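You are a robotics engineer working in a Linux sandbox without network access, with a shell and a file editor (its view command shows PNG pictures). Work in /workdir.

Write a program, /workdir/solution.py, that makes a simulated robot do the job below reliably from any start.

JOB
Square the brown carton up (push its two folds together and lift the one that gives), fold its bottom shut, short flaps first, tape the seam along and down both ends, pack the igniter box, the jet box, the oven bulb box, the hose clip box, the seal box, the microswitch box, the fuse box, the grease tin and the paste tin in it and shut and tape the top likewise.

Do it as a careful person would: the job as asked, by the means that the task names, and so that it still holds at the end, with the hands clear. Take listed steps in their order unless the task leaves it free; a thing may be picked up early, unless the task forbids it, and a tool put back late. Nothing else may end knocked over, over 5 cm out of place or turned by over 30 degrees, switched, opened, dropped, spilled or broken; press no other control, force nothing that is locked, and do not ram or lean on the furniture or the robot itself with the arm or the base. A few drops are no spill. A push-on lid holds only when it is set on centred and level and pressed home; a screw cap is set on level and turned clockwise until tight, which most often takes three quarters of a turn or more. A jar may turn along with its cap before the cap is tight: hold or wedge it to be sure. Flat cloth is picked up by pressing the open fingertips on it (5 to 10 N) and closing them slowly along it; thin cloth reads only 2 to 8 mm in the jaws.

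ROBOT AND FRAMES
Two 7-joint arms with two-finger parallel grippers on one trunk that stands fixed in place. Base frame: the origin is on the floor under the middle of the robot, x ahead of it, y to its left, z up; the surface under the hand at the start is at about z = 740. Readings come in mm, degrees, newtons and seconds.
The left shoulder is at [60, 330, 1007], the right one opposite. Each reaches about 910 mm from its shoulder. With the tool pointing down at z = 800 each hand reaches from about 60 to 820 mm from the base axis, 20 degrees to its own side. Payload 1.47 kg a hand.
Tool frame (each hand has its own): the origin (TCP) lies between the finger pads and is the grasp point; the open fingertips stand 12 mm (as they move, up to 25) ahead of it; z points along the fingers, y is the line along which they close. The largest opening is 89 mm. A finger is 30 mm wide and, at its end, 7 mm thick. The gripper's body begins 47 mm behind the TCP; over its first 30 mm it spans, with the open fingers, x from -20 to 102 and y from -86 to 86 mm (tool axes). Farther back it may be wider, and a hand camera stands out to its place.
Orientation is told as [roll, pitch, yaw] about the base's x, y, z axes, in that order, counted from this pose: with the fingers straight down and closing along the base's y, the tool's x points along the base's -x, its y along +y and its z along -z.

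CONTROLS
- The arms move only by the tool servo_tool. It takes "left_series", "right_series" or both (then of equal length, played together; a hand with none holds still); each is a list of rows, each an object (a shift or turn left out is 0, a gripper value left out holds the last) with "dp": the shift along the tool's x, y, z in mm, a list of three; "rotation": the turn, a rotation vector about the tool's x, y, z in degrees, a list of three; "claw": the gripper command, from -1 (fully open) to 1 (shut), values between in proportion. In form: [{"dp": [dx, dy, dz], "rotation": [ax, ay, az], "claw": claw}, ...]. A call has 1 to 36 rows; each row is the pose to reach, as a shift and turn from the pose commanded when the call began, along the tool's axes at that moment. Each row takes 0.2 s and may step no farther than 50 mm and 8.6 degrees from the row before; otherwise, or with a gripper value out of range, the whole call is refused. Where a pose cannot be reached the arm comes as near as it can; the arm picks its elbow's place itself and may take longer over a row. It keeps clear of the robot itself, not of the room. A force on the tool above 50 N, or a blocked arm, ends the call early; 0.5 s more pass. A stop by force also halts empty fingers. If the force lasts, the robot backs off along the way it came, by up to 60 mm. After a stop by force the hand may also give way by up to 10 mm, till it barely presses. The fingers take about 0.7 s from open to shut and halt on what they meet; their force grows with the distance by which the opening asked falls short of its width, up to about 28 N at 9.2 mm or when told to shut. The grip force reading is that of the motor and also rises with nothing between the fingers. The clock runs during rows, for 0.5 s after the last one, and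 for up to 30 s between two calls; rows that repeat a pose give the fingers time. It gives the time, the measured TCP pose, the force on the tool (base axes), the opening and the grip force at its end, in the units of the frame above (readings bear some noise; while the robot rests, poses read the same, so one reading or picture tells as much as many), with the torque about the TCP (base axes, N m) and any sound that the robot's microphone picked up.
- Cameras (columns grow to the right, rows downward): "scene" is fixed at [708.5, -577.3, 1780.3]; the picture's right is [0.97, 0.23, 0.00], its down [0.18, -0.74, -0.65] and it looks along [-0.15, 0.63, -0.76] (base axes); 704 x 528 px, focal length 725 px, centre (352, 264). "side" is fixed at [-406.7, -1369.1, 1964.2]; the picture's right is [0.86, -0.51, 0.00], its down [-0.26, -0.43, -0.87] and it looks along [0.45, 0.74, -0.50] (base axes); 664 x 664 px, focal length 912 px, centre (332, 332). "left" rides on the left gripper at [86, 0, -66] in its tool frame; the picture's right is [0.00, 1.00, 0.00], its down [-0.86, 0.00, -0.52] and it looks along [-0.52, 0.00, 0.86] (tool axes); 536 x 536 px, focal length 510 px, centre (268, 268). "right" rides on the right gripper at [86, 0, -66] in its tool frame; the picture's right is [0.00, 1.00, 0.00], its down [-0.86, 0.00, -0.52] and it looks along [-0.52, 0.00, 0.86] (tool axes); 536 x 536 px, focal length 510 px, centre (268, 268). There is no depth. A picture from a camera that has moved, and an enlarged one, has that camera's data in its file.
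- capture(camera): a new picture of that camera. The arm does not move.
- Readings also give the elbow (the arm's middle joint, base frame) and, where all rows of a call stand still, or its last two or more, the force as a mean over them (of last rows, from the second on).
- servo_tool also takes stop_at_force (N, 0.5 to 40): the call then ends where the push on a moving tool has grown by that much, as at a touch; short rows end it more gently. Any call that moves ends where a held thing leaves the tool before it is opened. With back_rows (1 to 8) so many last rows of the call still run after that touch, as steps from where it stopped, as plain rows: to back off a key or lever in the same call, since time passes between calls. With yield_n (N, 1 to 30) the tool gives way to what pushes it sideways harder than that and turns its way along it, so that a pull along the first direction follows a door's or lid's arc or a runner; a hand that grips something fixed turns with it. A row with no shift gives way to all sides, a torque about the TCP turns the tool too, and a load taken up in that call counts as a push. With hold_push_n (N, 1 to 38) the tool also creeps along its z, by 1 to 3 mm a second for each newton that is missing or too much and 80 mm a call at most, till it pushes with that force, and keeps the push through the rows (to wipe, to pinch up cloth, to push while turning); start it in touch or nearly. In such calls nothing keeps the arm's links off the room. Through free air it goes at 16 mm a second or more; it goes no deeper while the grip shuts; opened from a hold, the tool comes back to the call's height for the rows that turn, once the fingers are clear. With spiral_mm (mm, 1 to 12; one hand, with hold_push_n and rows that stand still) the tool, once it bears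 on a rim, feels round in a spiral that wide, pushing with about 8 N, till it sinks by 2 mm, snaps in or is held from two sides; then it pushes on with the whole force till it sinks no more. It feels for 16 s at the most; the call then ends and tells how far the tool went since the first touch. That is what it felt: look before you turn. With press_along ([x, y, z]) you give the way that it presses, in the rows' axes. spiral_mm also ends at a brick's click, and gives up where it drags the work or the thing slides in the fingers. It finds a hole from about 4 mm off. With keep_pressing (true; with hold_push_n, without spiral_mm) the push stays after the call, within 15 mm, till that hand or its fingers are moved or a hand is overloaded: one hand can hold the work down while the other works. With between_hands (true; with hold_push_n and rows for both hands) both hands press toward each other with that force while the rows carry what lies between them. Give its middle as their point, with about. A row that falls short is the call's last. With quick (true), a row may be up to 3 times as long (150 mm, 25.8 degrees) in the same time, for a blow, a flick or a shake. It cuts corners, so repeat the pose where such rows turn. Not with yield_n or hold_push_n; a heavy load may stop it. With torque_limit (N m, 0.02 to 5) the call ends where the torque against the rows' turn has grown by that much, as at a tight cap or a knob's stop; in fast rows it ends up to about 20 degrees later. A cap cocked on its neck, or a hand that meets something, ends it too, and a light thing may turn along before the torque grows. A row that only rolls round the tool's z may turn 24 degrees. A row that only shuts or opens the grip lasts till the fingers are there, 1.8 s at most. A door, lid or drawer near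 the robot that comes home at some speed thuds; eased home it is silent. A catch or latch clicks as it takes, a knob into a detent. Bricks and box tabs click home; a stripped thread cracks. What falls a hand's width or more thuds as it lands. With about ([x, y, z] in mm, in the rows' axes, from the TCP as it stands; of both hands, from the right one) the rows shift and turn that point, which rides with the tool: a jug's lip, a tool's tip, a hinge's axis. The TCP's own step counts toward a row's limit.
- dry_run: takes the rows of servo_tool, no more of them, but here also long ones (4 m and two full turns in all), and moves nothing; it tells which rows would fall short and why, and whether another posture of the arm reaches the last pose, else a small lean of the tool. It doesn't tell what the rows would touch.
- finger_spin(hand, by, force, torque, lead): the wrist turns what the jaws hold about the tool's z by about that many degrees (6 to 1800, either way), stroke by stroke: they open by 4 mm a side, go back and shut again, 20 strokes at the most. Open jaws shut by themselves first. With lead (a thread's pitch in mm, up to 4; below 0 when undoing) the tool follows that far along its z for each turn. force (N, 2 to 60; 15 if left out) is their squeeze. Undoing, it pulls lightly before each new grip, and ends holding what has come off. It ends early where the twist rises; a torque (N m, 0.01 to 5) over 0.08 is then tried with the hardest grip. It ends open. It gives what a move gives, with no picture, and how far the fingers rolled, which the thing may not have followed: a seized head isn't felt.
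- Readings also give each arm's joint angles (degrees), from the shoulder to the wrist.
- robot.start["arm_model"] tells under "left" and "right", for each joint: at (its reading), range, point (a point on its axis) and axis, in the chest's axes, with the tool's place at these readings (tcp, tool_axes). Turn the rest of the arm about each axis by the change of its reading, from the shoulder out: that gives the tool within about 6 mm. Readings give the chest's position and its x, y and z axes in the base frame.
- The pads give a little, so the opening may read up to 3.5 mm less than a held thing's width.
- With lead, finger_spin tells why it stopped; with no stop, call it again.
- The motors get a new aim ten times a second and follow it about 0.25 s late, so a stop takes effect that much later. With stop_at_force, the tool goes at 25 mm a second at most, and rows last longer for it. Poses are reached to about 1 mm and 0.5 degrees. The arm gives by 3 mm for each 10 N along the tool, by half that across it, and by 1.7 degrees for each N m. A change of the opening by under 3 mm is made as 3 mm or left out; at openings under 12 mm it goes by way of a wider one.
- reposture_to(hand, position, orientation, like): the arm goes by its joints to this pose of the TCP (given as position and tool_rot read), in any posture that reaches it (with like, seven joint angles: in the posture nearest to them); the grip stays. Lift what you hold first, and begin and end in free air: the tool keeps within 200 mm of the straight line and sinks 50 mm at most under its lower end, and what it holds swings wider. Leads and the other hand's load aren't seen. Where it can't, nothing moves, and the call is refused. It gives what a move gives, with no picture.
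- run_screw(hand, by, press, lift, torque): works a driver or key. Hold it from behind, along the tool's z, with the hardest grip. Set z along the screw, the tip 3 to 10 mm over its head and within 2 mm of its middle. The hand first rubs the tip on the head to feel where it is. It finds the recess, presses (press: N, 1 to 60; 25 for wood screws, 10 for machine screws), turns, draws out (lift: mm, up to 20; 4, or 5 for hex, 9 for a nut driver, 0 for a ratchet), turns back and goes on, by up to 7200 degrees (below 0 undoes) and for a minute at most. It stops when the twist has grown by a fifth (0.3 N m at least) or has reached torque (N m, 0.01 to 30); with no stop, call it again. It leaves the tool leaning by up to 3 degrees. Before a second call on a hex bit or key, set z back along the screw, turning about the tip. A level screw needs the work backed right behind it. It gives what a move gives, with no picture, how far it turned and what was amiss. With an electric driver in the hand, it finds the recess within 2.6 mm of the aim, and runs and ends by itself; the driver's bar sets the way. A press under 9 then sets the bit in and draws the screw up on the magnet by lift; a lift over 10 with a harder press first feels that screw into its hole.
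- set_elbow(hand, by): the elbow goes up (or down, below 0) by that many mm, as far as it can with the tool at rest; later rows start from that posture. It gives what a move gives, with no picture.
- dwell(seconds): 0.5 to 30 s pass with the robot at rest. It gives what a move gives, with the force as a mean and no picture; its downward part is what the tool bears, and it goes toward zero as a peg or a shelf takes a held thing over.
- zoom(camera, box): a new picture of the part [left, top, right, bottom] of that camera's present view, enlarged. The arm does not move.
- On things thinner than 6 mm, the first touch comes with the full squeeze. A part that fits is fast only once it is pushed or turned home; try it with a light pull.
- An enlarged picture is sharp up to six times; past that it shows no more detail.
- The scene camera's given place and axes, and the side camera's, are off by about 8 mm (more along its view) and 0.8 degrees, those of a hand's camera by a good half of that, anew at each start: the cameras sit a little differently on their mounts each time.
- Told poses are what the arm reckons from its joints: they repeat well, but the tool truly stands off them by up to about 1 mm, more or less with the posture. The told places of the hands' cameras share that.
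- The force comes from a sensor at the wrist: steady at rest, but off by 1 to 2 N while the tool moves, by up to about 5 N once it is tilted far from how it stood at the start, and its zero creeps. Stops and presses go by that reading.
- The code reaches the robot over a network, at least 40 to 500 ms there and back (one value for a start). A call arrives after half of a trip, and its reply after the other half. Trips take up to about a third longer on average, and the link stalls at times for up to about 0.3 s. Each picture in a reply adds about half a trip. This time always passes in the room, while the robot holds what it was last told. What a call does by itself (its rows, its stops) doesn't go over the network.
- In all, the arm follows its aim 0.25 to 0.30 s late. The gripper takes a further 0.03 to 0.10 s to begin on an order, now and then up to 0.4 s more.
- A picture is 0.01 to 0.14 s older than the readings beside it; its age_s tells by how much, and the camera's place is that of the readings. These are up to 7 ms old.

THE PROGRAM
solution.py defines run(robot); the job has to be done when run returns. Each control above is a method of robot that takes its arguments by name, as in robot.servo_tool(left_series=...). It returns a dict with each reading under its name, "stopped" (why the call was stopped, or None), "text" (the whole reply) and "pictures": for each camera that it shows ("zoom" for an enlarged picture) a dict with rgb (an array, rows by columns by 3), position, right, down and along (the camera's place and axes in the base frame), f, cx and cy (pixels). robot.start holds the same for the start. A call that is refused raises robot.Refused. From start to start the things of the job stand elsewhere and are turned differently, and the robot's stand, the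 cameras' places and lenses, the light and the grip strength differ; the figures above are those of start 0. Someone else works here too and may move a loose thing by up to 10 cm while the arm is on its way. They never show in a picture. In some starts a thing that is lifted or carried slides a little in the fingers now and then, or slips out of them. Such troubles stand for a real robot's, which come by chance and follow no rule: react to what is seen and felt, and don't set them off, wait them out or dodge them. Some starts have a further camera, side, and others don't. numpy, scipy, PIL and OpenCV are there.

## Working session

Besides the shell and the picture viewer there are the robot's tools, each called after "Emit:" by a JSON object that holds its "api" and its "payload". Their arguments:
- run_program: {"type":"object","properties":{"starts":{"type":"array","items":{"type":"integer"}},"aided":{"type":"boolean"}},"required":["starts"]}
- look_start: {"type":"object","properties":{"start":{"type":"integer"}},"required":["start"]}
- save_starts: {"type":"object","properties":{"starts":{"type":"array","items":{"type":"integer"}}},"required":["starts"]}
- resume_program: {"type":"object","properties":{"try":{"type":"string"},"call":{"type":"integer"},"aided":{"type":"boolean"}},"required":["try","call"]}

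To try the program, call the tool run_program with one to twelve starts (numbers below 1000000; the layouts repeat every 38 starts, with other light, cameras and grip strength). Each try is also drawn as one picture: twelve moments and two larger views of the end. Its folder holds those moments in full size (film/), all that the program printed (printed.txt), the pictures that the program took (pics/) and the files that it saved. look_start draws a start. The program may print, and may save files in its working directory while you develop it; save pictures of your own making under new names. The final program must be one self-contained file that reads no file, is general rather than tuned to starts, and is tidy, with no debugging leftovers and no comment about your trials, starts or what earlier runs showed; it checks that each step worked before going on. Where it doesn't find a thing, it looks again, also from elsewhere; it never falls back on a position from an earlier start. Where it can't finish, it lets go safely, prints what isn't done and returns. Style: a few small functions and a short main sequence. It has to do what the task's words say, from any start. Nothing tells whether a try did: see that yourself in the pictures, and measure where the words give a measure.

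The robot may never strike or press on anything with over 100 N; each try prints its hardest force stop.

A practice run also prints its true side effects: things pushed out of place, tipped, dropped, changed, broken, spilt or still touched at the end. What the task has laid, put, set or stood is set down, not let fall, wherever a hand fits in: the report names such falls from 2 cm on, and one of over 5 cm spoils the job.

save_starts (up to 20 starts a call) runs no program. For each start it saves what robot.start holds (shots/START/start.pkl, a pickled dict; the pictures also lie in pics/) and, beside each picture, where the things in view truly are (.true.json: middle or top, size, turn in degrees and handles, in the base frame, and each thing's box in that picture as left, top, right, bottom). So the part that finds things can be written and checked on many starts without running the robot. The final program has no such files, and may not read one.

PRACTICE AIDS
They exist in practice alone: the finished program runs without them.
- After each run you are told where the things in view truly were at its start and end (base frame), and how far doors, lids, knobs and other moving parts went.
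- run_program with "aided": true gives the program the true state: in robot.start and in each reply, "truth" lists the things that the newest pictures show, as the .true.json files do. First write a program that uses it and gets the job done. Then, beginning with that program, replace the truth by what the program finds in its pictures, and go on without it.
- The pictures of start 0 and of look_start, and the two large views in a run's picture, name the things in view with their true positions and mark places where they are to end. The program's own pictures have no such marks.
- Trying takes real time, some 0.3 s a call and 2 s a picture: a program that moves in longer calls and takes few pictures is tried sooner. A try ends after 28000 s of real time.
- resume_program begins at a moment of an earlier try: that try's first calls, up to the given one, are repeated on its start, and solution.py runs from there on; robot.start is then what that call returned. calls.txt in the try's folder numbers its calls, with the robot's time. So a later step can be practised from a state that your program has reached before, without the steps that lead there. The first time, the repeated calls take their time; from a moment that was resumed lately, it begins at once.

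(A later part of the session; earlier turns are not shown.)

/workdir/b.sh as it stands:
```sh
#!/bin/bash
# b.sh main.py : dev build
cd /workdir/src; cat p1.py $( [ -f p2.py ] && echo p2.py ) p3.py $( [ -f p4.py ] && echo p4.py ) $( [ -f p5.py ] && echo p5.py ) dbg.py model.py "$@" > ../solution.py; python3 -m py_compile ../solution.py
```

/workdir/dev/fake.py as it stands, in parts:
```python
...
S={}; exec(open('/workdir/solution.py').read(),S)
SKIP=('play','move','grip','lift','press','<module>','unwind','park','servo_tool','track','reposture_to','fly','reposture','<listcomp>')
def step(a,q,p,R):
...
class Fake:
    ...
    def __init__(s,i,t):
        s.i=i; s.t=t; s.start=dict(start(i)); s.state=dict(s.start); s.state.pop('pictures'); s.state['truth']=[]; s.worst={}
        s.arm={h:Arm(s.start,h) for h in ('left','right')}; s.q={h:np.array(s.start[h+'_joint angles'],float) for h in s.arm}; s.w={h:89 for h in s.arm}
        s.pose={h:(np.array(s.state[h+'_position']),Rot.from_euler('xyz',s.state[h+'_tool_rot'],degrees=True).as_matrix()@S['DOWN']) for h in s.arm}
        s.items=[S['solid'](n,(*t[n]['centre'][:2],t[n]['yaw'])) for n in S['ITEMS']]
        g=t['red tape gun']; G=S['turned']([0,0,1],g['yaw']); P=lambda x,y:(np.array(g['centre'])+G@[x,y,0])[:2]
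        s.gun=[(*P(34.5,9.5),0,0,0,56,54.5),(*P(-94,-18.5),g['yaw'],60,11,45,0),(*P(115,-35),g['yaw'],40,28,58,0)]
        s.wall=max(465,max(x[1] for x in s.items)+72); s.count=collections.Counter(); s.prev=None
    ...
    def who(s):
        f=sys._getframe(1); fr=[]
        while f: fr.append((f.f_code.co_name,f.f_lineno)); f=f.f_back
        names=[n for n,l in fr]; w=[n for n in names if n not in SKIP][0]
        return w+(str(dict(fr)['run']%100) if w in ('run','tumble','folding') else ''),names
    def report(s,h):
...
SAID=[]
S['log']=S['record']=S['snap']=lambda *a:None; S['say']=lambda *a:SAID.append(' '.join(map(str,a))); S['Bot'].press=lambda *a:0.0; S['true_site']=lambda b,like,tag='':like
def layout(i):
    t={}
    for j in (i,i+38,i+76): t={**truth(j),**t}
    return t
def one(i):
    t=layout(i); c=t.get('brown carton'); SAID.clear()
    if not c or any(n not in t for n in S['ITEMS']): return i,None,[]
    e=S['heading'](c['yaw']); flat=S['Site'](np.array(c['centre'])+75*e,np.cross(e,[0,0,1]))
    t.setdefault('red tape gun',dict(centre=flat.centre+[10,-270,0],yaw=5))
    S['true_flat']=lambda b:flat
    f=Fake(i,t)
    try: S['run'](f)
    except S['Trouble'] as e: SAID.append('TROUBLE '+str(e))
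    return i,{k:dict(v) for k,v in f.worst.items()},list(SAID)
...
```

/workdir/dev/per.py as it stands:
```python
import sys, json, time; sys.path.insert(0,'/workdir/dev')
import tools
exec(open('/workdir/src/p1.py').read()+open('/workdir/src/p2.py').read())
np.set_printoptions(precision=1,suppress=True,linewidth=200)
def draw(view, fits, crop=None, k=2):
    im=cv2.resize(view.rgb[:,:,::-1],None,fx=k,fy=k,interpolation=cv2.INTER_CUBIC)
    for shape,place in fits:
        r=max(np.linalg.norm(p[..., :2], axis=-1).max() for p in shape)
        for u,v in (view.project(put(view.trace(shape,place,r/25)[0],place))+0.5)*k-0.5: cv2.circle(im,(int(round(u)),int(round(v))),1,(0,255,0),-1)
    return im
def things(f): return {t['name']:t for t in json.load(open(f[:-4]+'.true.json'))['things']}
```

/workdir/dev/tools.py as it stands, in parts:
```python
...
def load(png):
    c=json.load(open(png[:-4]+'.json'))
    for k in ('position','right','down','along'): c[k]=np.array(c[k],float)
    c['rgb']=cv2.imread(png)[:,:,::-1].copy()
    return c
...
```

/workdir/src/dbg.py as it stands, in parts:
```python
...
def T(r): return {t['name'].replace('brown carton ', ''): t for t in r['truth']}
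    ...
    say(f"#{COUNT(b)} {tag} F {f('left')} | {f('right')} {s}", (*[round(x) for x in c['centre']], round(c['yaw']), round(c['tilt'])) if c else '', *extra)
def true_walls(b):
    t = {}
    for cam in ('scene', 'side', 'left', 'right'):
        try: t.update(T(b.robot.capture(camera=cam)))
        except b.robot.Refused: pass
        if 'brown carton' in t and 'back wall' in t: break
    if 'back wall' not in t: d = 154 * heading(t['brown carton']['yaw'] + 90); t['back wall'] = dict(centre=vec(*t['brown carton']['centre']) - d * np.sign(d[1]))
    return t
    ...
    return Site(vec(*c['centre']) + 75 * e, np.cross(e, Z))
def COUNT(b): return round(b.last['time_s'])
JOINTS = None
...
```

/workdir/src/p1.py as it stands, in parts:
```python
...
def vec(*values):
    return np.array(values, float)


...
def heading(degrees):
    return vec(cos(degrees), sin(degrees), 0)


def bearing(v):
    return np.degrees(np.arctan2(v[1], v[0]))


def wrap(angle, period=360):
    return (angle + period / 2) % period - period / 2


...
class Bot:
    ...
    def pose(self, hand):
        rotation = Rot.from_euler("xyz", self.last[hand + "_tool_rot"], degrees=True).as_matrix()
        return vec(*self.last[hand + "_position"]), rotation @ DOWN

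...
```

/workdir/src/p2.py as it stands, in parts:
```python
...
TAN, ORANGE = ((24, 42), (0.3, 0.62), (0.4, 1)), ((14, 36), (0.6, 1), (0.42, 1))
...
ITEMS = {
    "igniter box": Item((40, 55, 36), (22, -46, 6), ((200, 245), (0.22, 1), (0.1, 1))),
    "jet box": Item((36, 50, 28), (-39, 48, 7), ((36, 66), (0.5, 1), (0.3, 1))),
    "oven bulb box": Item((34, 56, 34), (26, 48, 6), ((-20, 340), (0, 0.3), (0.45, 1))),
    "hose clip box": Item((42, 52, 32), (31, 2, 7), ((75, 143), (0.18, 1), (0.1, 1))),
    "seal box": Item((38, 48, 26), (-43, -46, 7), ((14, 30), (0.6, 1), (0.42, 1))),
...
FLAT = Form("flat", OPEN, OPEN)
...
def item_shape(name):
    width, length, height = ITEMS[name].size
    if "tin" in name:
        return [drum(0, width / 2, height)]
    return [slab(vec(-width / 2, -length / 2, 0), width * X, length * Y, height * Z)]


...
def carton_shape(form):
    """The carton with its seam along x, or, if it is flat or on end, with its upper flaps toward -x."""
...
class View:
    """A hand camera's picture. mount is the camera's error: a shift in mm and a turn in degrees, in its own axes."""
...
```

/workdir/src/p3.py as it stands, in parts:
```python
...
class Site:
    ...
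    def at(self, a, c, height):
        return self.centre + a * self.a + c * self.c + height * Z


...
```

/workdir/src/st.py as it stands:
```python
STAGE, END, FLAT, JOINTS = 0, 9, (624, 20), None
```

```bash
cd /workdir; python3 - <<'E'
s=open('/workdir/src/dbg.py').read()
s=s[:s.index('def true_walls')]+s[s.index('def COUNT'):]+'''
SEEN = {}
def keep(b, hand, reply):
    import pickle
    SEEN.clear(); SEEN.update(T(reply) if 'truth' in reply else {}); SEEN['n'] = keep.n = getattr(keep, 'n', 0) + 1
    p = dict(reply['pictures'][hand]); p['rgb'] = cv2.imencode('.png', p['rgb'])[1]
    with open('looks.pkl', 'ab') as f: pickle.dump(('look', keep.n, hand, p, b.mounts[hand].copy(), dict(SEEN), b.pose(hand), b.last['time_s']), f)
def true_place(name, like, form=None):
    if name == 'tape gun': name = 'red tape gun'
    if name != 'carton':
        t = SEEN.get(name); return t and vec(*t['centre'][:2], like[2] if 'tin' in name else like[2] + wrap(t['yaw'] - like[2], 180))
    c, k = SEEN.get('brown carton'), SEEN.get('back wall')
    if not c: return None
    p = vec(*c['centre'])
    if p[2] < 750: return vec(*(p + 75 * heading(c['yaw']))[:2], like[2] + wrap(c['yaw'] - 90 - like[2], 180))
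    if k: q = vec(*k['centre']); return vec(*((p + q) / 2)[:2], like[2] + wrap(bearing(q - p) - 90 - like[2], 180))
    yaw = like[2] + wrap(c['yaw'] - like[2], 90)
    return vec(*(p + 76.8 * heading(yaw + 90) * np.sign((vec(*like[:2], 0) - p) @ heading(yaw + 90)))[:2], yaw)
def judge(name, match, form=None):
    import pickle
    t = true_place(name, match.place, form); e = None if t is None else match.place - t
    with open('looks.pkl', 'ab') as f: pickle.dump(('fit', SEEN['n'], name, form and tuple(form), match.score, match.place, t), f)
    if name in ITEMS and (match.score < 0.8 and (e is None or abs(e).max() > 20) or match.score > 0.95 and e is not None and abs(e).max() < 2.5): return
    say(f"   see {SEEN['n']} {name} {form[1:] if form else ''} {match.score:.2f}", match.place.round() if e is None else 'err %.1f %.1f %.1f' % tuple(e))
def cheat(b, guess, match):
    t = true_place('carton', guess.place)
    return Carton(match.place if t is None or abs(match.place - t).max() < 6 else t, guess.form)
def inside(box):
    for k, t in SEEN.items():
        if k in ITEMS: d = vec(*t['centre']) - box.at(0, 0, 0); say('  in', k, np.round([d @ box.a, d @ box.c, d[2] - ITEMS[k].size[2] / 2]), ITEMS[k].slot, t.get('tilt'))
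'''
open('/workdir/src/dbg.py','w').write(s)
s=open('/workdir/dev/fake.py').read()
s=s.replace("'fly','reposture','<listcomp>')","'fly','reposture','<listcomp>','watch','approach','<lambda>','seek')")
s=s.replace("""return w+(str(dict(fr)['run']%100) if w in ('run','tumble','folding') else ''),names""","""return w+(str(STAGE[0]) if w in ('tumble','find_carton','work') else ''),names""")
s=s.replace("""S['log']=S['record']=S['snap']=lambda *a:None; S['say']=lambda *a:SAID.append(' '.join(map(str,a))); S['Bot'].press=lambda *a:0.0; S['true_site']=lambda b,like,tag='':like""",
"""STAGE=[0]; NOW={}
def say(*a):
    if a[0]=='== stage': STAGE[0]=a[1]
    elif a[0]!='mount': SAID.append(f'{STAGE[0]} '+' '.join(map(str,a)))
S['log']=S['record']=S['snap']=S['judge']=S['inside']=lambda *a:None; S['say']=say; S['Bot'].press=lambda *a:0.0; S['CHEAT']=False
S['open']=lambda *a:open('/dev/null','wb'); S['print']=say
class FV:
    def __init__(s,bot,hand): s.pose=bot.pose(hand)
    def find(s,shape,colour,guess,reach,swing): return S['Match'](1.2,NOW['gun'] if len(shape)==4 else NOW['flat'] if STAGE[0]==0 else guess)
    def snap(s,*a): return None
    def misses(s,*a): return np.zeros(1)
def find_item(view,name,guess,reach,swing):
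    if reach<50: return S['Match'](1.2,guess)
    t=NOW['t'][name]; p=np.r_[t['centre'][:2],t['yaw']]
    return S['Match'](1.2*(abs(p-guess)[:2].max()<reach),p)
S['Bot'].look=lambda bot,hand:FV(bot,hand); S['find_item']=find_item""")
s=s.replace("""flat=S['Site'](np.array(c['centre'])+75*e,np.cross(e,[0,0,1]))
    t.setdefault('red tape gun',dict(centre=flat.centre+[10,-270,0],yaw=5))
    S['true_flat']=lambda b:flat""","""m=np.array(c['centre'])+75*e
    g=t.setdefault('red tape gun',dict(centre=m+[10,-270,0],yaw=5))
    NOW.update(flat=np.r_[m[:2],c['yaw']+270],gun=np.r_[g['centre'][:2],g['yaw']],t=t)""")
s=s.replace("s.state['truth']=[];","s.state.update(truth=[],stopped=None,text='heard: snap rip');")
open('/workdir/dev/fake.py','w').write(s)
E
CHEAT=1 ./b.sh; cd dev; time OMP_NUM_THREADS=1 python3 fake.py; grep -c strain ../v/fake.txt; grep -v ' side ' ../v/fake.txt | grep -v strain | head
```

```text
skip 2 skip 4 skip 28 skip 34 
find_things l  wall[5] 27@8,9@16,5@31
find_things/fly l  wall[5] 27@8,9@16,5@31
tumble2/fly l  wall[2] 34@13,5@8
tumble2 l  lim[7] -0@10,-1@13,-1@12 wall[4] 48@24,34@13,8@29
tumble2 r  jump[1] 43@27
fold_short_flaps l  lim[1] -1@10
take_gun r  jump[4] 33@7,26@31,25@20
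tape_seam r  lim[10] -0@7,-0@26,-0@8 wall[4] 23@19,17@33,12@13
put_gun_back/fly r  wall[4] 24@19,17@33,12@13
put_gun_back r  err[2] 14@31,12@20 jump[16] 54@30,46@6,40@7 lim[1] -0@30
tumble6/fly l  wall[5] 6@18,3@24,2@30
tumble6 l  wall[5] 6@18,3@24,2@30
tumble6 r  jump[5] 33@9,32@19,30@33
tumble7 r  jump[2] 46@9,25@26 hit[20] 4@11,2@23,2@21
survey/fly l  wall[1] 12@11
pack/fly l  wall[3] 76@37,48@21,5@0 low[3] 189@21,156@0,149@37
pack l  wall[5] 76@37,48@21,5@0
take l  wall[4] 49@37,36@21,4@6
set_down l  wall[5] 63@37,43@21,4@6
33
11 TROUBLE not found: fuse box
real	0m59.374s
user	1m54.197s
sys	0m0.398s
```

```bash
cd /workdir/dev; cat > t3.py <<'E'
import sys; sys.argv=['x']
from fake import *
import matplotlib; matplotlib.use('Agg'); import matplotlib.pyplot as P
f,ax=P.subplots(1,2,figsize=(11,5))
for i in range(38):
    t=layout(i); c=t.get('brown carton')
    if not c: continue
    m=np.array(c['centre'])+75*S['heading'](c['yaw'])
    p=np.array([t[n]['centre'] for n in S['ITEMS'] if n in t]); ax[0].plot(*(p-m)[:,:2].T,'.'); ax[1].plot(*p[:,:2].T,'.'); ax[1].plot(*m[:2],'kx')
for a in ax: a.grid(); a.set_aspect(1)
P.tight_layout(); P.savefig('../v/a.png',dpi=80)
E
python3 t3.py
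```

```text
Traceback (most recent call last):
  File "/workdir/dev/t3.py", line 3, in <module>
    import matplotlib; matplotlib.use('Agg'); import matplotlib.pyplot as P
    ^^^^^^^^^^^^^^^^^
ModuleNotFoundError: No module named 'matplotlib'
```

View /workdir/v/a.png

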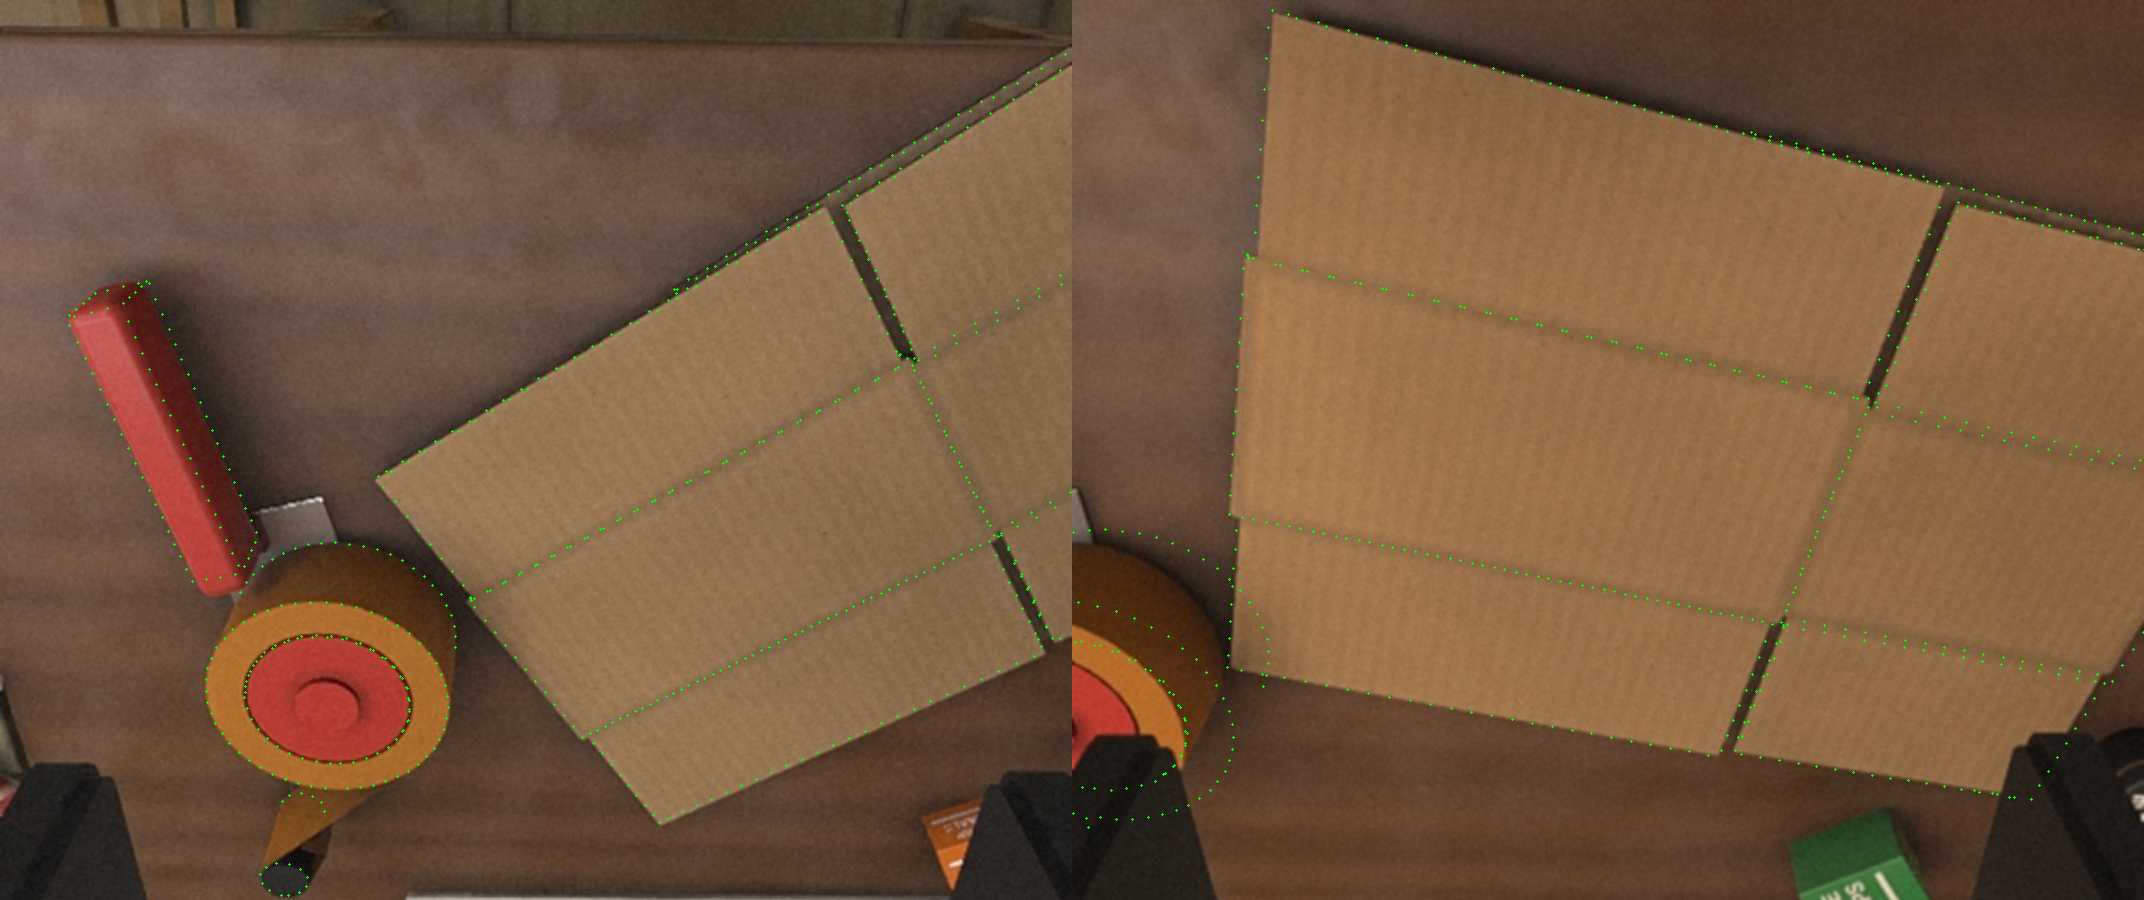

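```bash
cd /workdir/dev; cat > t3.py <<'E'
import sys; sys.argv=['x']
from fake import *
R=[];A=[]
for i in range(38):
    t=layout(i); c=t.get('brown carton')
    if not c: continue
    m=np.array(c['centre'])+75*S['heading'](c['yaw'])
    p=np.array([t[n]['centre'] for n in S['ITEMS'] if n in t]); R+=list((p-m)[:,:2]); A+=list(p[:,:2])
for D,ex,ey in((R,np.arange(-200,351,50),np.arange(-200,501,50)),(A,np.arange(300,901,50),np.arange(-100,601,50))):
    D=np.array(D); h=np.histogram2d(*D.T,[ex,ey])[0].astype(int); print('    ',*[f'{y:4d}' for y in ey[:-1]])
    for x,r in zip(ex,h): print(f'{x:4d}',*[f'{v:4d}' if v else '   .' for v in r])
E
python3 t3.py
```

```text
     -200 -150 -100  -50    0   50  100  150  200  250  300  350  400  450
-200    .    .    .    .    .    .    .    .    1    4    .    4    .    .
-150    .    .    .    .    .    .    .    .   12    8    8    9    .    .
-100    .    .    .    .    .    .    .    .    2    7    1    7    1    .
 -50    .    .    .    .    .    .    .    .    4   16   11    7    2    .
   0    .    .    .    .    .    .    .    .    6   10    3    9    .    .
  50    .    .    .    .    .    .    .    .    6    6   10    6    .    .
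 100    .    .    .    .    .    .    2    3    9    4   10    7    2    .
 150    .    .    .    .    2    8    3    9    5    6    6    1    .    .
 200    .    .    .    .    1   11    3    4    2   10   13    5    .    .
 250    .    .    .    .    .    .    .    2    1    4    5    2    .    .
 300    .    .    .    .    .    .    .    .    .    .    1    1    .    .
     -100  -50    0   50  100  150  200  250  300  350  400  450  500  550
 300    .    .    .    .    .    .    .    .    .    .    .    .    .    .
 350    .    .    .    .    1    .    2    1    3    5    1    2    1    .
 400    .    .    .    .    .    .    .    5    4   10    7    4    2    .
 450    .    .    .    .    .    .    2    3    4    7    4    2    1    .
 500    .    .    .    .    .    .    2    6    8    9    7    3    1    .
 550    .    .    .    .    .    .    1    2    5    7    6    5    1    .
 600    .    .    .    .    .    1    2    4    5   13    4    2    .    .
 650    .    .    .    3    .    2    2    4    9    5    3    4    1    .
 700    .    .    .    2    3    5    7   12    8    6    7    2    1    .
 750    .    .    .    .    2    3    2    3    4   13    5    2    .    .
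 800    .    .    .    .    2    1    3    2    3    3    1    1    .    .
 850    .    .    .    .    .    .    .    1    1    3    .    .    .    .
```

```bash
cd /workdir; python3 - <<'E'
s=open('src/p5.py').read()
s=s.replace("((430, -60), (430, 50), (520, 0))","((430, -70), (460, -120), (520, -25))").replace("((-30, 290), (170, 290), (200, 90), (-130, 230))","((-70, 300), (190, 300), (200, 90), (-40, 120))")
s=s.replace("guess = flat.place * (1, 1, 0) + (forward, leftward, 0)","guess = vec(flat.place[0] + forward, min(400, flat.place[1] + leftward), 0)")
open('src/p5.py','w').write(s)
E
CHEAT=1 ./b.sh
```

```text
(no output)
```

Emit:
{"api": "run_program", "payload": {"starts": [20,11], "aided": true}}

```text
start 20: the program ran to its end; ended at 1083 s after 506 calls; force stops 0; side effects: tape gun is still touched; picture: runs/042_start20/film.png
truly, at the start (base frame, mm): brown carton middle [624.0, 95.0, 742.0], turned -90.0 degrees; igniter box middle [515.0, 336.0, 758.0], turned 148.0 degrees; brown carton inside top [579.0, 95.0, 818.0], turned -90.0 degrees; jet box middle [499.0, 263.0, 754.0], turned -4.0 degrees; oven bulb box middle [602.0, 360.0, 757.0], turned -93.0 degrees; hose clip box middle [704.0, 252.0, 756.0], turned 81.0 degrees; seal box middle [703.0, 393.0, 753.0], turned 108.0 degrees; microswitch box middle [820.0, 202.0, 755.0], turned -143.0 degrees; fuse box middle [599.0, 241.0, 752.0], turned 95.0 degrees; grease tin middle [811.0, 301.0, 756.0], turned -47.0 degrees; paste tin middle [824.0, 108.0, 756.0], turned 46.0 degrees; brown carton back bottom flap middle [535.0, -55.0, 751.0], turned to 0.0 degrees (shut 90.0, open 0.0); brown carton right bottom flap middle [539.0, -90.0, 744.0], turned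 to -0.0 degrees (shut 90.0, open 0.0); brown carton back wall middle [624.0, -55.0, 751.0], turned to 178.0 degrees (shut 90.0, open 0.0); brown carton right wall middle [624.0, -90.0, 744.0], turned to 2.0 degrees (shut 90.0, open 0.0); brown carton left bottom flap middle [539.0, 130.0, 748.0], turned to 0.0 degrees (shut 90.0, open 0.0)
truly, at the end (base frame, mm): brown carton middle [583.0, 51.0, 792.0], turned -18.0 degrees; igniter box middle [548.0, 29.0, 764.0], turned 72.0 degrees; brown carton inside top [560.0, -22.0, 748.0], turned -18.0 degrees; jet box middle [581.0, -78.0, 761.0], turned 71.0 degrees; oven bulb box middle [522.0, -57.0, 763.0], turned 72.0 degrees; hose clip box middle [528.0, -11.0, 763.0], turned -103.0 degrees; seal box middle [614.0, 9.0, 760.0], turned 73.0 degrees; microswitch box middle [589.0, -33.0, 761.0], turned 72.0 degrees; fuse box middle [562.0, 27.0, 793.0], turned 72.0 degrees; grease tin middle [559.0, -20.0, 792.0], turned -154.0 degrees; paste tin middle [535.0, -59.0, 795.0], turned 125.0 degrees; red tape gun middle [485.0, -312.0, 1043.0], turned 0.0 degrees; brown carton back top flap middle [530.0, -128.0, 861.0], turned to -61.3 degrees (shut 90.0, open 0.0); brown carton front top flap middle [593.0, 83.0, 861.0], turned to -61.1 degrees (shut 90.0, open 0.0); brown carton back wall middle [541.0, -96.0, 792.0], turned to 91.8 degrees (shut 90.0, open 0.0); brown carton left top flap middle [492.0, 1.0, 838.0], turned to 92.2 degrees (shut 90.0, open 0.0)
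truly, parts that move: brown carton back bottom flap turns from 90 (shut) to 0 (open) degrees: 0 at the start, 0 to 90.4 on the way, 90.1 at the end; brown carton right bottom flap turns from 90 (shut) to 0 (open) degrees: -0 at the start, -0 to 149.6 on the way, 89.9 at the end; brown carton back wall turns from 90 (shut) to 0 (open) degrees: 178 at the start, 45.8 to 178 on the way, 91.8 at the end; brown carton right wall turns from 90 (shut) to 0 (open) degrees: 2 at the start, 2 to 134.2 on the way, 88.2 at the end; brown carton left bottom flap turns from 90 (shut) to 0 (open) degrees: 0 at the start, 0 to 152.1 on the way, 89.8 at the end; brown carton front bottom flap turns from 90 (shut) to 0 (open) degrees: 0 at the start, 0 to 90.4 on the way, 90.1 at the end; brown carton left wall turns from 90 (shut) to 0 (open) degrees: 2 at the start, 2 to 134.2 on the way, 88.2 at the end; brown carton left top flap turns from 90 (shut) to 0 (open) degrees: 0 at the start, 0 to 155.1 on the way, 92.2 at the end
fold_short_flaps: the left hand could not reach its goal
tape: the left hand did not meet the carton

start 11: the program ran to its end; ended at 1068 s after 556 calls; force stops 0; side effects: tape gun is still touched; seal box was let fall 2 cm into its place; picture: runs/042_start11/film.png
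truly, at the start (base frame, mm): brown carton middle [461.0, 90.0, 742.0], turned -95.0 degrees; igniter box middle [442.0, 340.0, 758.0], turned 77.0 degrees; brown carton inside top [416.0, 94.0, 818.0], turned -95.0 degrees; jet box middle [401.0, 262.0, 754.0], turned 42.0 degrees; oven bulb box middle [488.0, 402.0, 757.0], turned 82.0 degrees; hose clip box middle [531.0, 297.0, 756.0], turned -2.0 degrees; seal box middle [632.0, 344.0, 753.0], turned 1.0 degrees; microswitch box middle [723.0, 194.0, 755.0], turned 13.0 degrees; fuse box middle [826.0, 277.0, 752.0], turned -16.0 degrees; grease tin middle [690.0, 276.0, 756.0], turned 166.0 degrees; paste tin middle [670.0, 90.0, 756.0], turned 14.0 degrees; brown carton back wall middle [447.0, -60.0, 751.0], turned to 178.0 degrees (shut 90.0, open 0.0); brown carton back top flap middle [535.0, -68.0, 751.0], turned to 0.0 degrees (shut 90.0, open 0.0); brown carton left wall middle [464.0, 125.0, 748.0], turned to 2.0 degrees (shut 90.0, open 0.0); brown carton back bottom flap middle [358.0, -51.0, 751.0], turned to 0.0 degrees (shut 90.0, open 0.0); brown carton right wall middle [443.0, -95.0, 744.0], turned to 2.0 degrees (shut 90.0, open 0.0)
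truly, at the end (base frame, mm): brown carton middle [484.0, 48.0, 792.0], turned -15.0 degrees; igniter box middle [457.0, 23.0, 764.0], turned 75.0 degrees; brown carton inside top [464.0, -26.0, 748.0], turned -15.0 degrees; jet box middle [488.0, -82.0, 761.0], turned 74.0 degrees; oven bulb box middle [425.0, -66.0, 763.0], turned -105.0 degrees; hose clip box middle [541.0, 301.0, 756.0], turned -4.0 degrees; seal box middle [516.0, 7.0, 760.0], turned -105.0 degrees; microswitch box middle [495.0, -35.0, 762.0], turned -107.0 degrees; fuse box middle [463.0, 23.0, 793.0], turned -105.0 degrees; grease tin middle [446.0, -23.0, 765.0], turned 152.0 degrees; paste tin middle [469.0, -71.0, 794.0], turned -16.0 degrees; red tape gun middle [485.0, -313.0, 1043.0], turned 0.0 degrees; brown carton back top flap middle [438.0, -130.0, 867.0], turned to -50.4 degrees (shut 90.0, open 0.0); brown carton front top flap middle [493.0, 80.0, 862.0], turned to -60.7 degrees (shut 90.0, open 0.0); brown carton back wall middle [446.0, -101.0, 792.0], turned to 90.6 degrees (shut 90.0, open 0.0); brown carton right top flap middle [536.0, -46.0, 839.0], turned to 90.5 degrees (shut 90.0, open 0.0)
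truly, parts that move: brown carton back wall turns from 90 (shut) to 0 (open) degrees: 178 at the start, 46.4 to 178 on the way, 90.6 at the end; brown carton back top flap turns from 90 (shut) to 0 (open) degrees: 0 at the start, -105.2 to 1.2 on the way, -50.4 at the end; brown carton left wall turns from 90 (shut) to 0 (open) degrees: 2 at the start, 2 to 133.6 on the way, 89.4 at the end; brown carton back bottom flap turns from 90 (shut) to 0 (open) degrees: 0 at the start, 0 to 90.4 on the way, 90.1 at the end; brown carton right wall turns from 90 (shut) to 0 (open) degrees: 2 at the start, 2 to 133.6 on the way, 89.4 at the end; brown carton left bottom flap turns from 90 (shut) to 0 (open) degrees: 0 at the start, 0 to 152 on the way, 89.8 at the end; brown carton right top flap turns from 90 (shut) to 0 (open) degrees: -0 at the start, -0 to 151.7 on the way, 90.5 at the end; brown carton right bottom flap turns from 90 (shut) to 0 (open) degrees: -0 at the start, -0 to 152.6 on the way, 89.8 at the end
fold_long_flaps: something was in the hand's way
tape: the left hand did not meet the carton
```

```bash
cd /workdir; for d in $(ls -d runs/* | tail -2); do echo $d; grep -E 'see|==|mount|TROUBLE|STOP|side|in |strain|refused|down [-0-9]|picked|cut|deep' $d/log.txt | sed 's/ F .*//' | cut -c1-150; done
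```

```text
runs/042_start11
== stage 0 at 0.0
   see 1 carton  1.09 err -4.3 -0.2 -0.1
   see 3 carton  1.08 [451.  18. 175.]
   see 3 carton  1.11 [456.  11. 175.]
mount left [-1.11  0.5   2.31  0.02  0.67  0.29]
   see 3 carton  0.00 [454.  15. 175.]
   see 4 tape gun  1.10 err -1.2 6.6 -0.7
   see 6 tape gun  1.13 err -2.9 5.5 -0.8
   see 6 tape gun  1.02 err 8.9 -5.1 -0.5
mount right [-3.13 -0.94 -3.5   0.73 -0.25 -0.02]
   see 6 tape gun  0.00 err 3.0 0.3 -0.7
== stage 1 at 41.8
   see 7 carton ((0, 0), (0, 0)) 0.86 err -0.7 1.7 0.2
   see 7 carton ((0, 0), (0, 0)) 0.60 err 3.8 -107.5 0.2
== stage 2 at 92.5
   see 8 carton ((0, 0), (0, 0)) 0.65 err -1.1 -1.7 -0.0
   see 8 carton ((0, 0), (0, 0)) 0.51 err 61.0 -31.8 2.5
== stage 3 at 131.2
   see 9 carton ((89, 0), (0, 0)) 0.80 err 0.1 -2.2 -0.7
   see 9 carton ((0, 0), (0, 0)) 0.60 err -0.4 -2.0 -0.6
== stage 4 at 174.7
   see 10 carton ((90, 50), (0, 0)) 0.98 err -0.6 -0.9 0.4
   see 10 carton ((89, 0), (0, 0)) 0.70 err -0.3 -2.3 0.6
== stage 5 at 205.7
   see 11 tape gun  1.17 err 3.1 -0.1 -0.8
   see 12 tape gun  1.06 err 3.5 1.4 -0.8
#308 deep real 116.4 -62.3 50.7
#309 cut 46 real 116.1 -62.7 44.7
#310 cut 42 real 117.1 -60.6 41.1
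   see 17 carton ((90, 90), (0, 0)) 0.88 err -0.7 -0.9 -0.3
   see 17 carton ((90, 50), (0, 0)) 0.81 err -0.1 -1.0 -0.2
== stage 6 at 353.2
   see 18 carton ((90, 90), (0, 0)) 0.88 err -1.1 0.4 0.4
   see 18 carton ((90, 90), (0, 0)) 0.74 err -75.0 -73.4 -0.4
== stage 7 at 392.8
   see 19 carton ((0, 0), (90, 90)) 0.66 err 0.2 0.4 0.2
   see 19 carton ((90, 90), (0, 0)) 0.48 err 55.4 13.0 -0.0
== stage 8 at 433.6
   see 20 carton ((0, -61), (90, 90)) 0.94 err 0.8 0.1 0.2
   see 20 carton ((0, 0), (90, 90)) 0.73 err -1.3 -1.9 0.3
== stage 9 at 469.1
   see 21 microswitch box  0.83 err -234.0 207.8 68.7
   see 21 fuse box  0.80 err -424.3 -13.7 59.2
   see 22 fuse box  1.07 err -2.5 0.6 6.2
igniter box side 0 lean 0 play 13 room 10
   see 24 jet box  0.56 err 4.1 -0.4 -0.0
   see 24 igniter box  1.28 err 2.6 -0.3 -0.2
#497 picked 54.3 8.0
#509   down -3
jet box side 0 lean 0 play 13 room 10
#524 picked 49.8 8.0
#536   down -3
oven bulb box side 180 lean 0 play 13 room 10
#554 picked 55.5 7.7
#568   down 1
hose clip box side 0 lean 0 play 13 room 10
   see 27 hose clip box  1.22 err 0.2 3.8 0.6
#582 picked 51.7 7.9
#584 STOP
#596   down -3
seal box side 0 lean 0 play 13 room 10
   see 28 grease tin  0.69 err -0.3 5.7 0.0
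   see 28 seal box  1.22 err -0.2 3.7 0.2
#609 picked 47.5 8.0
#621   down 22
microswitch box side 0 lean 40 play 13 room 9
   see 29 grease tin  0.51 err 2.8 1.4 0.0
   see 29 microswitch box  1.28 err -0.6 3.1 -0.2
#636 picked 53.6 8.1
#650   down 7
microswitch box side 0 lean 0 play 13 room 10
#663 picked 53.6 8.6
#679   down -3
fuse box side 0 lean 44 play 13 room -79
   see 31 fuse box  1.29 err 1.4 3.4 -0.4
#692 picked 45.6 7.8
#705 SOUND
#705 STOP
#708   down 19
fuse box side 0 lean 0 play 13 room 10
   see 32 fuse box  1.16 err -3.9 -2.1 0.4
#722 picked 45.6 8.3
#738   down -2
grease tin side 240 lean -8 play 13 room 6
#754 picked 44.1 19.7
#762   down 31
grease tin side 0 lean 0 play 13 room 10
   see 34 grease tin  0.80 err -18.8 4.0 0.0
   see 36 grease tin  0.93 err -1.9 1.5 0.0
   see 37 grease tin  0.92 err -4.0 0.3 0.0
   see 38 grease tin  0.93 err -3.7 -3.1 0.0
grease tin side 0 lean 0 play 13 room 10
   see 41 grease tin  0.91 err -1.4 4.3 0.0
#803 picked 43.7 19.5
#814   down -3
paste tin side 90 lean -8 play 13 room -1
   see 42 paste tin  0.74 err -2.2 1.7 0.0
paste tin side 60 lean -8 play 13 room -1
   see 46 paste tin  0.76 err -2.8 2.5 0.0
paste tin side 240 lean 28 play 13 room -2
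   see 50 paste tin  0.99 err 3.2 -1.1 0.0
#873 picked 43.3 19.5
#887   down 32
paste tin side 90 lean 0 play 13 room 10
   see 51 paste tin  0.74 err -6.7 -3.8 0.0
   see 53 paste tin  1.01 err -9.1 -4.5 0.0
paste tin side 0 lean 0 play 13 room 10
   see 54 paste tin  0.87 err -8.2 2.0 0.0
#917 picked 43.7 20.0
#928   down -3
  in igniter box [ 17. -45.   6.] (22, -46, 6) 5
  in jet box [-41.  48.   7.] (-39, 48, 7) 9
  in oven bulb box [24. 49.  7.] (26, 48, 6) 6
  in hose clip box [  30. -336.    0.] (31, 2, 7) 0
  in seal box [-44. -46.   7.] (-43, -46, 7) 0
  in microswitch box [-35.  -0.   7.] (-34, 2, 7) 7
  in fuse box [ 12. -48.  42.] (12, -47, 43) 5
  in grease tin [15.  3.  9.] (0, -1, 39) 87
  in paste tin [-20.  42.  38.] (13, 47, 41) 87
   see 56 carton ((0, -61), (90, 90)) 0.90 err -0.3 0.8 -0.1
== stage 10 at 941.9
   see 57 carton ((89, -61), (90, 90)) 1.16 err -0.6 0.7 -0.3
   see 57 carton ((0, -61), (90, 90)) 0.88 err -0.2 0.4 -0.1
== stage 11 at 984.7
#997 TROUBLE something was in the hand's way
   see 58 carton ((90, 50), (90, 90)) 0.81 err -0.4 -2.3 -0.5
   see 58 carton ((89, -61), (90, 90)) 1.13 err -0.9 1.0 -0.3
== stage 12 at 1007.2
   see 59 tape gun  1.18 err 3.0 0.2 -0.0
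   see 60 tape gun  1.06 err 3.3 1.7 -0.0
#1048 TROUBLE the left hand did not meet the carton
   see 63 carton ((90, 90), (90, 90)) 0.86 err -0.9 -0.9 0.2
   see 63 carton ((90, 50), (90, 90)) 0.83 err 1.4 -3.8 0.5
runs/042_start20
== stage 0 at 0.0
   see 1 carton  1.05 err -1.0 5.4 -0.6
   see 3 carton  0.98 err 1.7 6.4 0.1
   see 3 carton  1.08 err -0.3 -2.1 -0.6
mount left [-6.49  1.96  2.02 -0.16  0.94  0.05]
   see 3 carton  0.00 err 0.4 2.1 -0.1
   see 4 tape gun  1.12 err 1.2 8.3 -0.3
   see 6 tape gun  1.12 err 1.0 8.2 -0.4
   see 6 tape gun  0.87 err 4.0 -7.9 -0.4
mount right [ 1.35 -0.33 -1.47  1.16 -0.31 -0.21]
   see 6 tape gun  0.00 err 2.0 0.1 -0.2
== stage 1 at 44.7
   see 7 carton ((0, 0), (0, 0)) 0.88 err -1.6 1.4 -0.4
   see 7 carton ((0, 0), (0, 0)) 0.61 err -47.6 -104.2 2.3
== stage 2 at 96.5
strain left 55 [ 67.  -6. -51. 128. 140.  23. -53.]
   see 8 carton ((0, 0), (0, 0)) 0.68 err -1.8 0.7 -0.0
   see 8 carton ((0, 0), (0, 0)) 0.45 err -72.2 -9.6 8.1
== stage 3 at 149.0
   see 9 carton ((89, 0), (0, 0)) 0.90 err -0.7 0.2 0.5
   see 9 carton ((0, 0), (0, 0)) 0.74 err 1.5 0.2 0.7
== stage 4 at 197.9
   see 10 carton ((90, 50), (0, 0)) 0.90 err 1.5 1.5 0.7
   see 10 carton ((89, 0), (0, 0)) 0.66 err 2.1 -0.4 1.5
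== stage 5 at 230.2
   see 11 tape gun  1.13 err 1.9 -1.2 -0.2
   see 12 tape gun  1.01 err 0.8 0.3 -1.8
#337 deep real 120.7 -62.5 50.7
#339 cut 46 real 120.2 -62.9 44.6
#340 cut 42 real 121.1 -62.6 40.5
   see 17 carton ((90, 90), (0, 0)) 0.84 err 1.8 0.9 0.7
   see 17 carton ((90, 50), (0, 0)) 0.79 err 2.2 0.0 2.0
== stage 6 at 389.0
strain left 115 [ 10.  -1.   5. 128. 121.  38. -38.]
strain right 27 [-39.  -7.  64. 158.   9. -51. 100.]
   see 18 carton ((90, 90), (0, 0)) 0.88 err -1.3 1.2 0.5
   see 18 carton ((90, 90), (0, 0)) 0.68 err -65.7 -61.1 5.1
== stage 7 at 440.6
strain left 89 [ 10.  -0.   5. 127. 120.  36. -35.]
#480 STOP
   see 19 carton ((0, 0), (90, 90)) 0.63 err 0.1 0.2 -0.1
   see 19 carton ((90, 90), (0, 0)) 0.42 err 10.8 -2.6 0.8
== stage 8 at 494.1
   see 20 carton ((0, -61), (90, 90)) 0.97 err -0.1 2.2 -0.4
   see 20 carton ((0, 0), (90, 90)) 0.77 err -0.0 -0.6 0.5
== stage 9 at 532.5
   see 21 igniter box  1.19 err 0.9 2.6 -0.2
   see 21 jet box  1.29 err 0.8 2.9 0.1
   see 21 microswitch box  0.85 err -216.2 161.1 50.3
   see 22 microswitch box  1.28 err 0.7 2.9 0.3
   see 23 paste tin  0.91 err 1.0 1.9 0.0
igniter box side 0 lean 0 play 13 room 5
   see 28 oven bulb box  0.96 err 1.2 4.3 0.3
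   see 28 jet box  1.23 err 1.3 4.9 -0.4
   see 28 igniter box  1.26 err 1.5 4.9 0.3
#577 picked 54.5 10.7
#590   down -2
jet box side 0 lean 0 play 13 room 10
   see 29 jet box  1.30 err -0.2 4.8 -0.4
#606 picked 49.6 13.0
#618   down -4
oven bulb box side 0 lean 0 play 13 room 10
   see 30 oven bulb box  1.38 err 3.8 1.9 -0.2
#636 picked 55.2 11.0
#651   down 7
hose clip box side 0 lean 0 play 13 room 10
   see 31 hose clip box  0.99 err -4.7 1.6 -1.2
#667 picked 51.6 12.7
#682   down -3
seal box side 0 lean 0 play 13 room 9
   see 32 seal box  1.30 err 2.9 3.2 0.4
#698 picked 47.2 12.8
#711   down 18
microswitch box side 0 lean 24 play 13 room 10
   see 33 microswitch box  1.19 err -2.8 4.6 0.1
#728 picked 53.2 11.9
#739   down 0
microswitch box side 0 lean 0 play 13 room 10
   see 34 microswitch box  1.17 err -0.3 5.8 -0.1
#754 picked 53.6 11.1
#766   down 8
fuse box side 0 lean 0 play 13 room 10
   see 35 fuse box  1.28 err 4.1 1.9 -0.8
#781 picked 45.6 13.1
#792   down -2
grease tin side 0 lean 12 play 13 room 10
   see 36 grease tin  1.15 err 0.2 5.7 0.0
#810 picked 43.6 16.6
#820   down 0
grease tin side 0 lean 0 play 13 room 10
   see 37 grease tin  1.10 err -0.3 5.2 0.0
#835 picked 43.6 18.7
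#847   down -0
paste tin side 330 lean 24 play 13 room 8
   see 38 paste tin  0.94 err 2.4 5.3 0.0
#864 picked 43.2 17.1
#875   down -0
paste tin side 0 lean 0 play 13 room 10
   see 39 paste tin  0.94 err -1.8 5.5 0.0
#892 picked 44.0 18.2
#904   down -2
  in igniter box [ 26. -42.   6.] (22, -46, 6) 6
  in jet box [-39.  50.   7.] (-39, 48, 7) 8
  in oven bulb box [24. 48.  7.] (26, 48, 6) 6
  in hose clip box [32.  3.  7.] (31, 2, 7) 8
  in seal box [-43. -44.   7.] (-43, -46, 7) 0
  in microswitch box [-32.   5.   7.] (-34, 2, 7) 6
  in fuse box [ 12. -44.  41.] (12, -47, 43) 6
  in grease tin [-0.  1. 36.] (0, -1, 39) 4
  in paste tin [12. 46. 39.] (13, 47, 41) 6
   see 41 carton ((0, -61), (90, 90)) 0.91 err -0.1 2.5 -0.5
== stage 10 at 918.8
#956 STOP
#956 TROUBLE the left hand could not reach its goal
   see 42 carton ((89, -61), (90, 90)) 1.06 err 0.7 2.9 0.4
   see 42 carton ((0, -61), (90, 90)) 0.83 err 0.7 3.0 0.4
== stage 11 at 974.4
   see 43 carton ((90, 50), (90, 90)) 0.72 err 4.0 -1.6 -1.1
   see 43 carton ((89, -61), (90, 90)) 1.07 err 0.3 3.2 0.1
== stage 12 at 1013.5
   see 44 tape gun  1.15 err 2.4 -1.8 0.3
   see 45 tape gun  1.01 err 1.3 -0.5 -0.9
#1060 TROUBLE the left hand did not meet the carton
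   see 48 carton ((90, 90), (90, 90)) 0.80 err 1.7 1.1 -0.2
   see 48 carton ((90, 50), (90, 90)) 0.75 err 1.2 -0.6 -0.1
```

```bash
cd /workdir/dev
cat >> per.py <<'E'
import pickle
def looks(run):
    L={}; f=open(f'/workdir/runs/{run}/looks.pkl','rb')
    while True:
        try: r=pickle.load(f)
        except EOFError: return L
        if r[0]=='look': p=dict(r[3]); L[r[1]]=dict(hand=r[2],pic=p,mount=r[4],truth=r[5],pose=r[6],time=r[7],fits=[])
        else: L[r[1]]['fits'].append(r[2:])
def view(l,mount=None): return View(dict(l['pic'],rgb=cv2.imdecode(l['pic']['rgb'],1)),l['mount'].copy() if mount is None else mount)
def true_mount(L,hand='left'):
    """mount from items at their true places"""
    V=[]
    for l in L.values():
        if l['hand']!=hand: continue
        v=None
        for name,form,score,place,t in l['fits']:
            if 'box' in name and t is not None and score>1.1 and abs(place-t).max()<9:
                v=v or view(l); V.append((v,v.snap(item_shape(name),place,2),t))
    r=least_squares(lambda m:np.concatenate([v.misses(p,t,m) for v,p,t in V]),np.zeros(6),loss='soft_l1',f_scale=.7)
    return r.x,np.abs(r.fun).mean(),len(V)
E
cat > t4.py <<'E'
from per import *
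np.set_printoptions(precision=2)
for run in sys.argv[1:]:
    L=looks(run); m,e,n=true_mount(L); print(run,'true',m,e,n,'est',L[7]['mount'])
    ims=[]
    for k in (1,2,3):
        v=view(L[k],m); t=L[1]['fits'][0][4]
        r=v.find(carton_shape(FLAT),TAN,t,20,5); print(k,r.score,r.place-t, v.position, v.frame[:,2])
        pairs=v.snap(carton_shape(FLAT),r.place,3)
        s=least_squares(lambda c:v.misses(pairs,t,m+c),np.zeros(6),loss='soft_l1',f_scale=.5); print('  pnp',s.x,np.abs(s.fun).mean())
        ims.append(draw(v,[(carton_shape(FLAT),t)]))
cv2.imwrite('/workdir/v/a.png',np.hstack(ims[1:])[100:950])
E
OMP_NUM_THREADS=1 python3 t4.py 042_start11 042_start20
```

```text
042_start11 true [ 4.54  0.84 -0.34 -0.01  0.02  0.04] 0.6506503819985305 15 est [-1.11  0.5   2.31  0.02  0.67  0.29]
1 1.0882807 [ 0.07 -2.58 -0.12] [ 631.2  364.7 1241.8] [-0.14 -0.5  -0.85]
  pnp [-3.65 -1.82 -0.19  0.02  0.27  0.01] 0.8475973647530274
2 1.069967 [-0.2  -0.5  -0.16] [ 613.1  216.2 1167.5] [-0.33 -0.4  -0.85]
  pnp [ 0.42 -0.99  0.76 -0.02 -0.07 -0.22] 0.7104538997530092
3 1.1006236 [-1.37 -0.68 -0.3 ] [ 287.1 -186.5 1167.3] [ 0.33  0.4  -0.86]
  pnp [-6.64  4.51  1.27  0.4   0.71 -0.02] 0.7493505103441547
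042_start20 true [ 1.07  2.17 -0.96  0.07  0.13 -0.4 ] 0.8809707979724447 15 est [-6.49  1.96  2.02 -0.16  0.94  0.05]
1 1.0388576 [-0.78  4.08 -0.61] [ 630.8  365.  1241.7] [-0.14 -0.5  -0.85]
  pnp [-8.89 -0.62  3.95 -0.4   1.04 -0.09] 0.8572496624654574
2 0.9742588 [3.09 4.35 0.46] [ 707.2  269.2 1168.3] [-0.17 -0.49 -0.86]
  pnp [ 0.5   0.84  1.85 -0.44 -0.15  0.25] 0.7732764205338197
3 1.0773964 [-1.78  0.09 -0.12] [ 465.6 -179.  1168. ] [ 0.31  0.41 -0.86]
  pnp [-5.56  3.25  0.9   0.31  0.48  0.08] 0.7529746611833914
```

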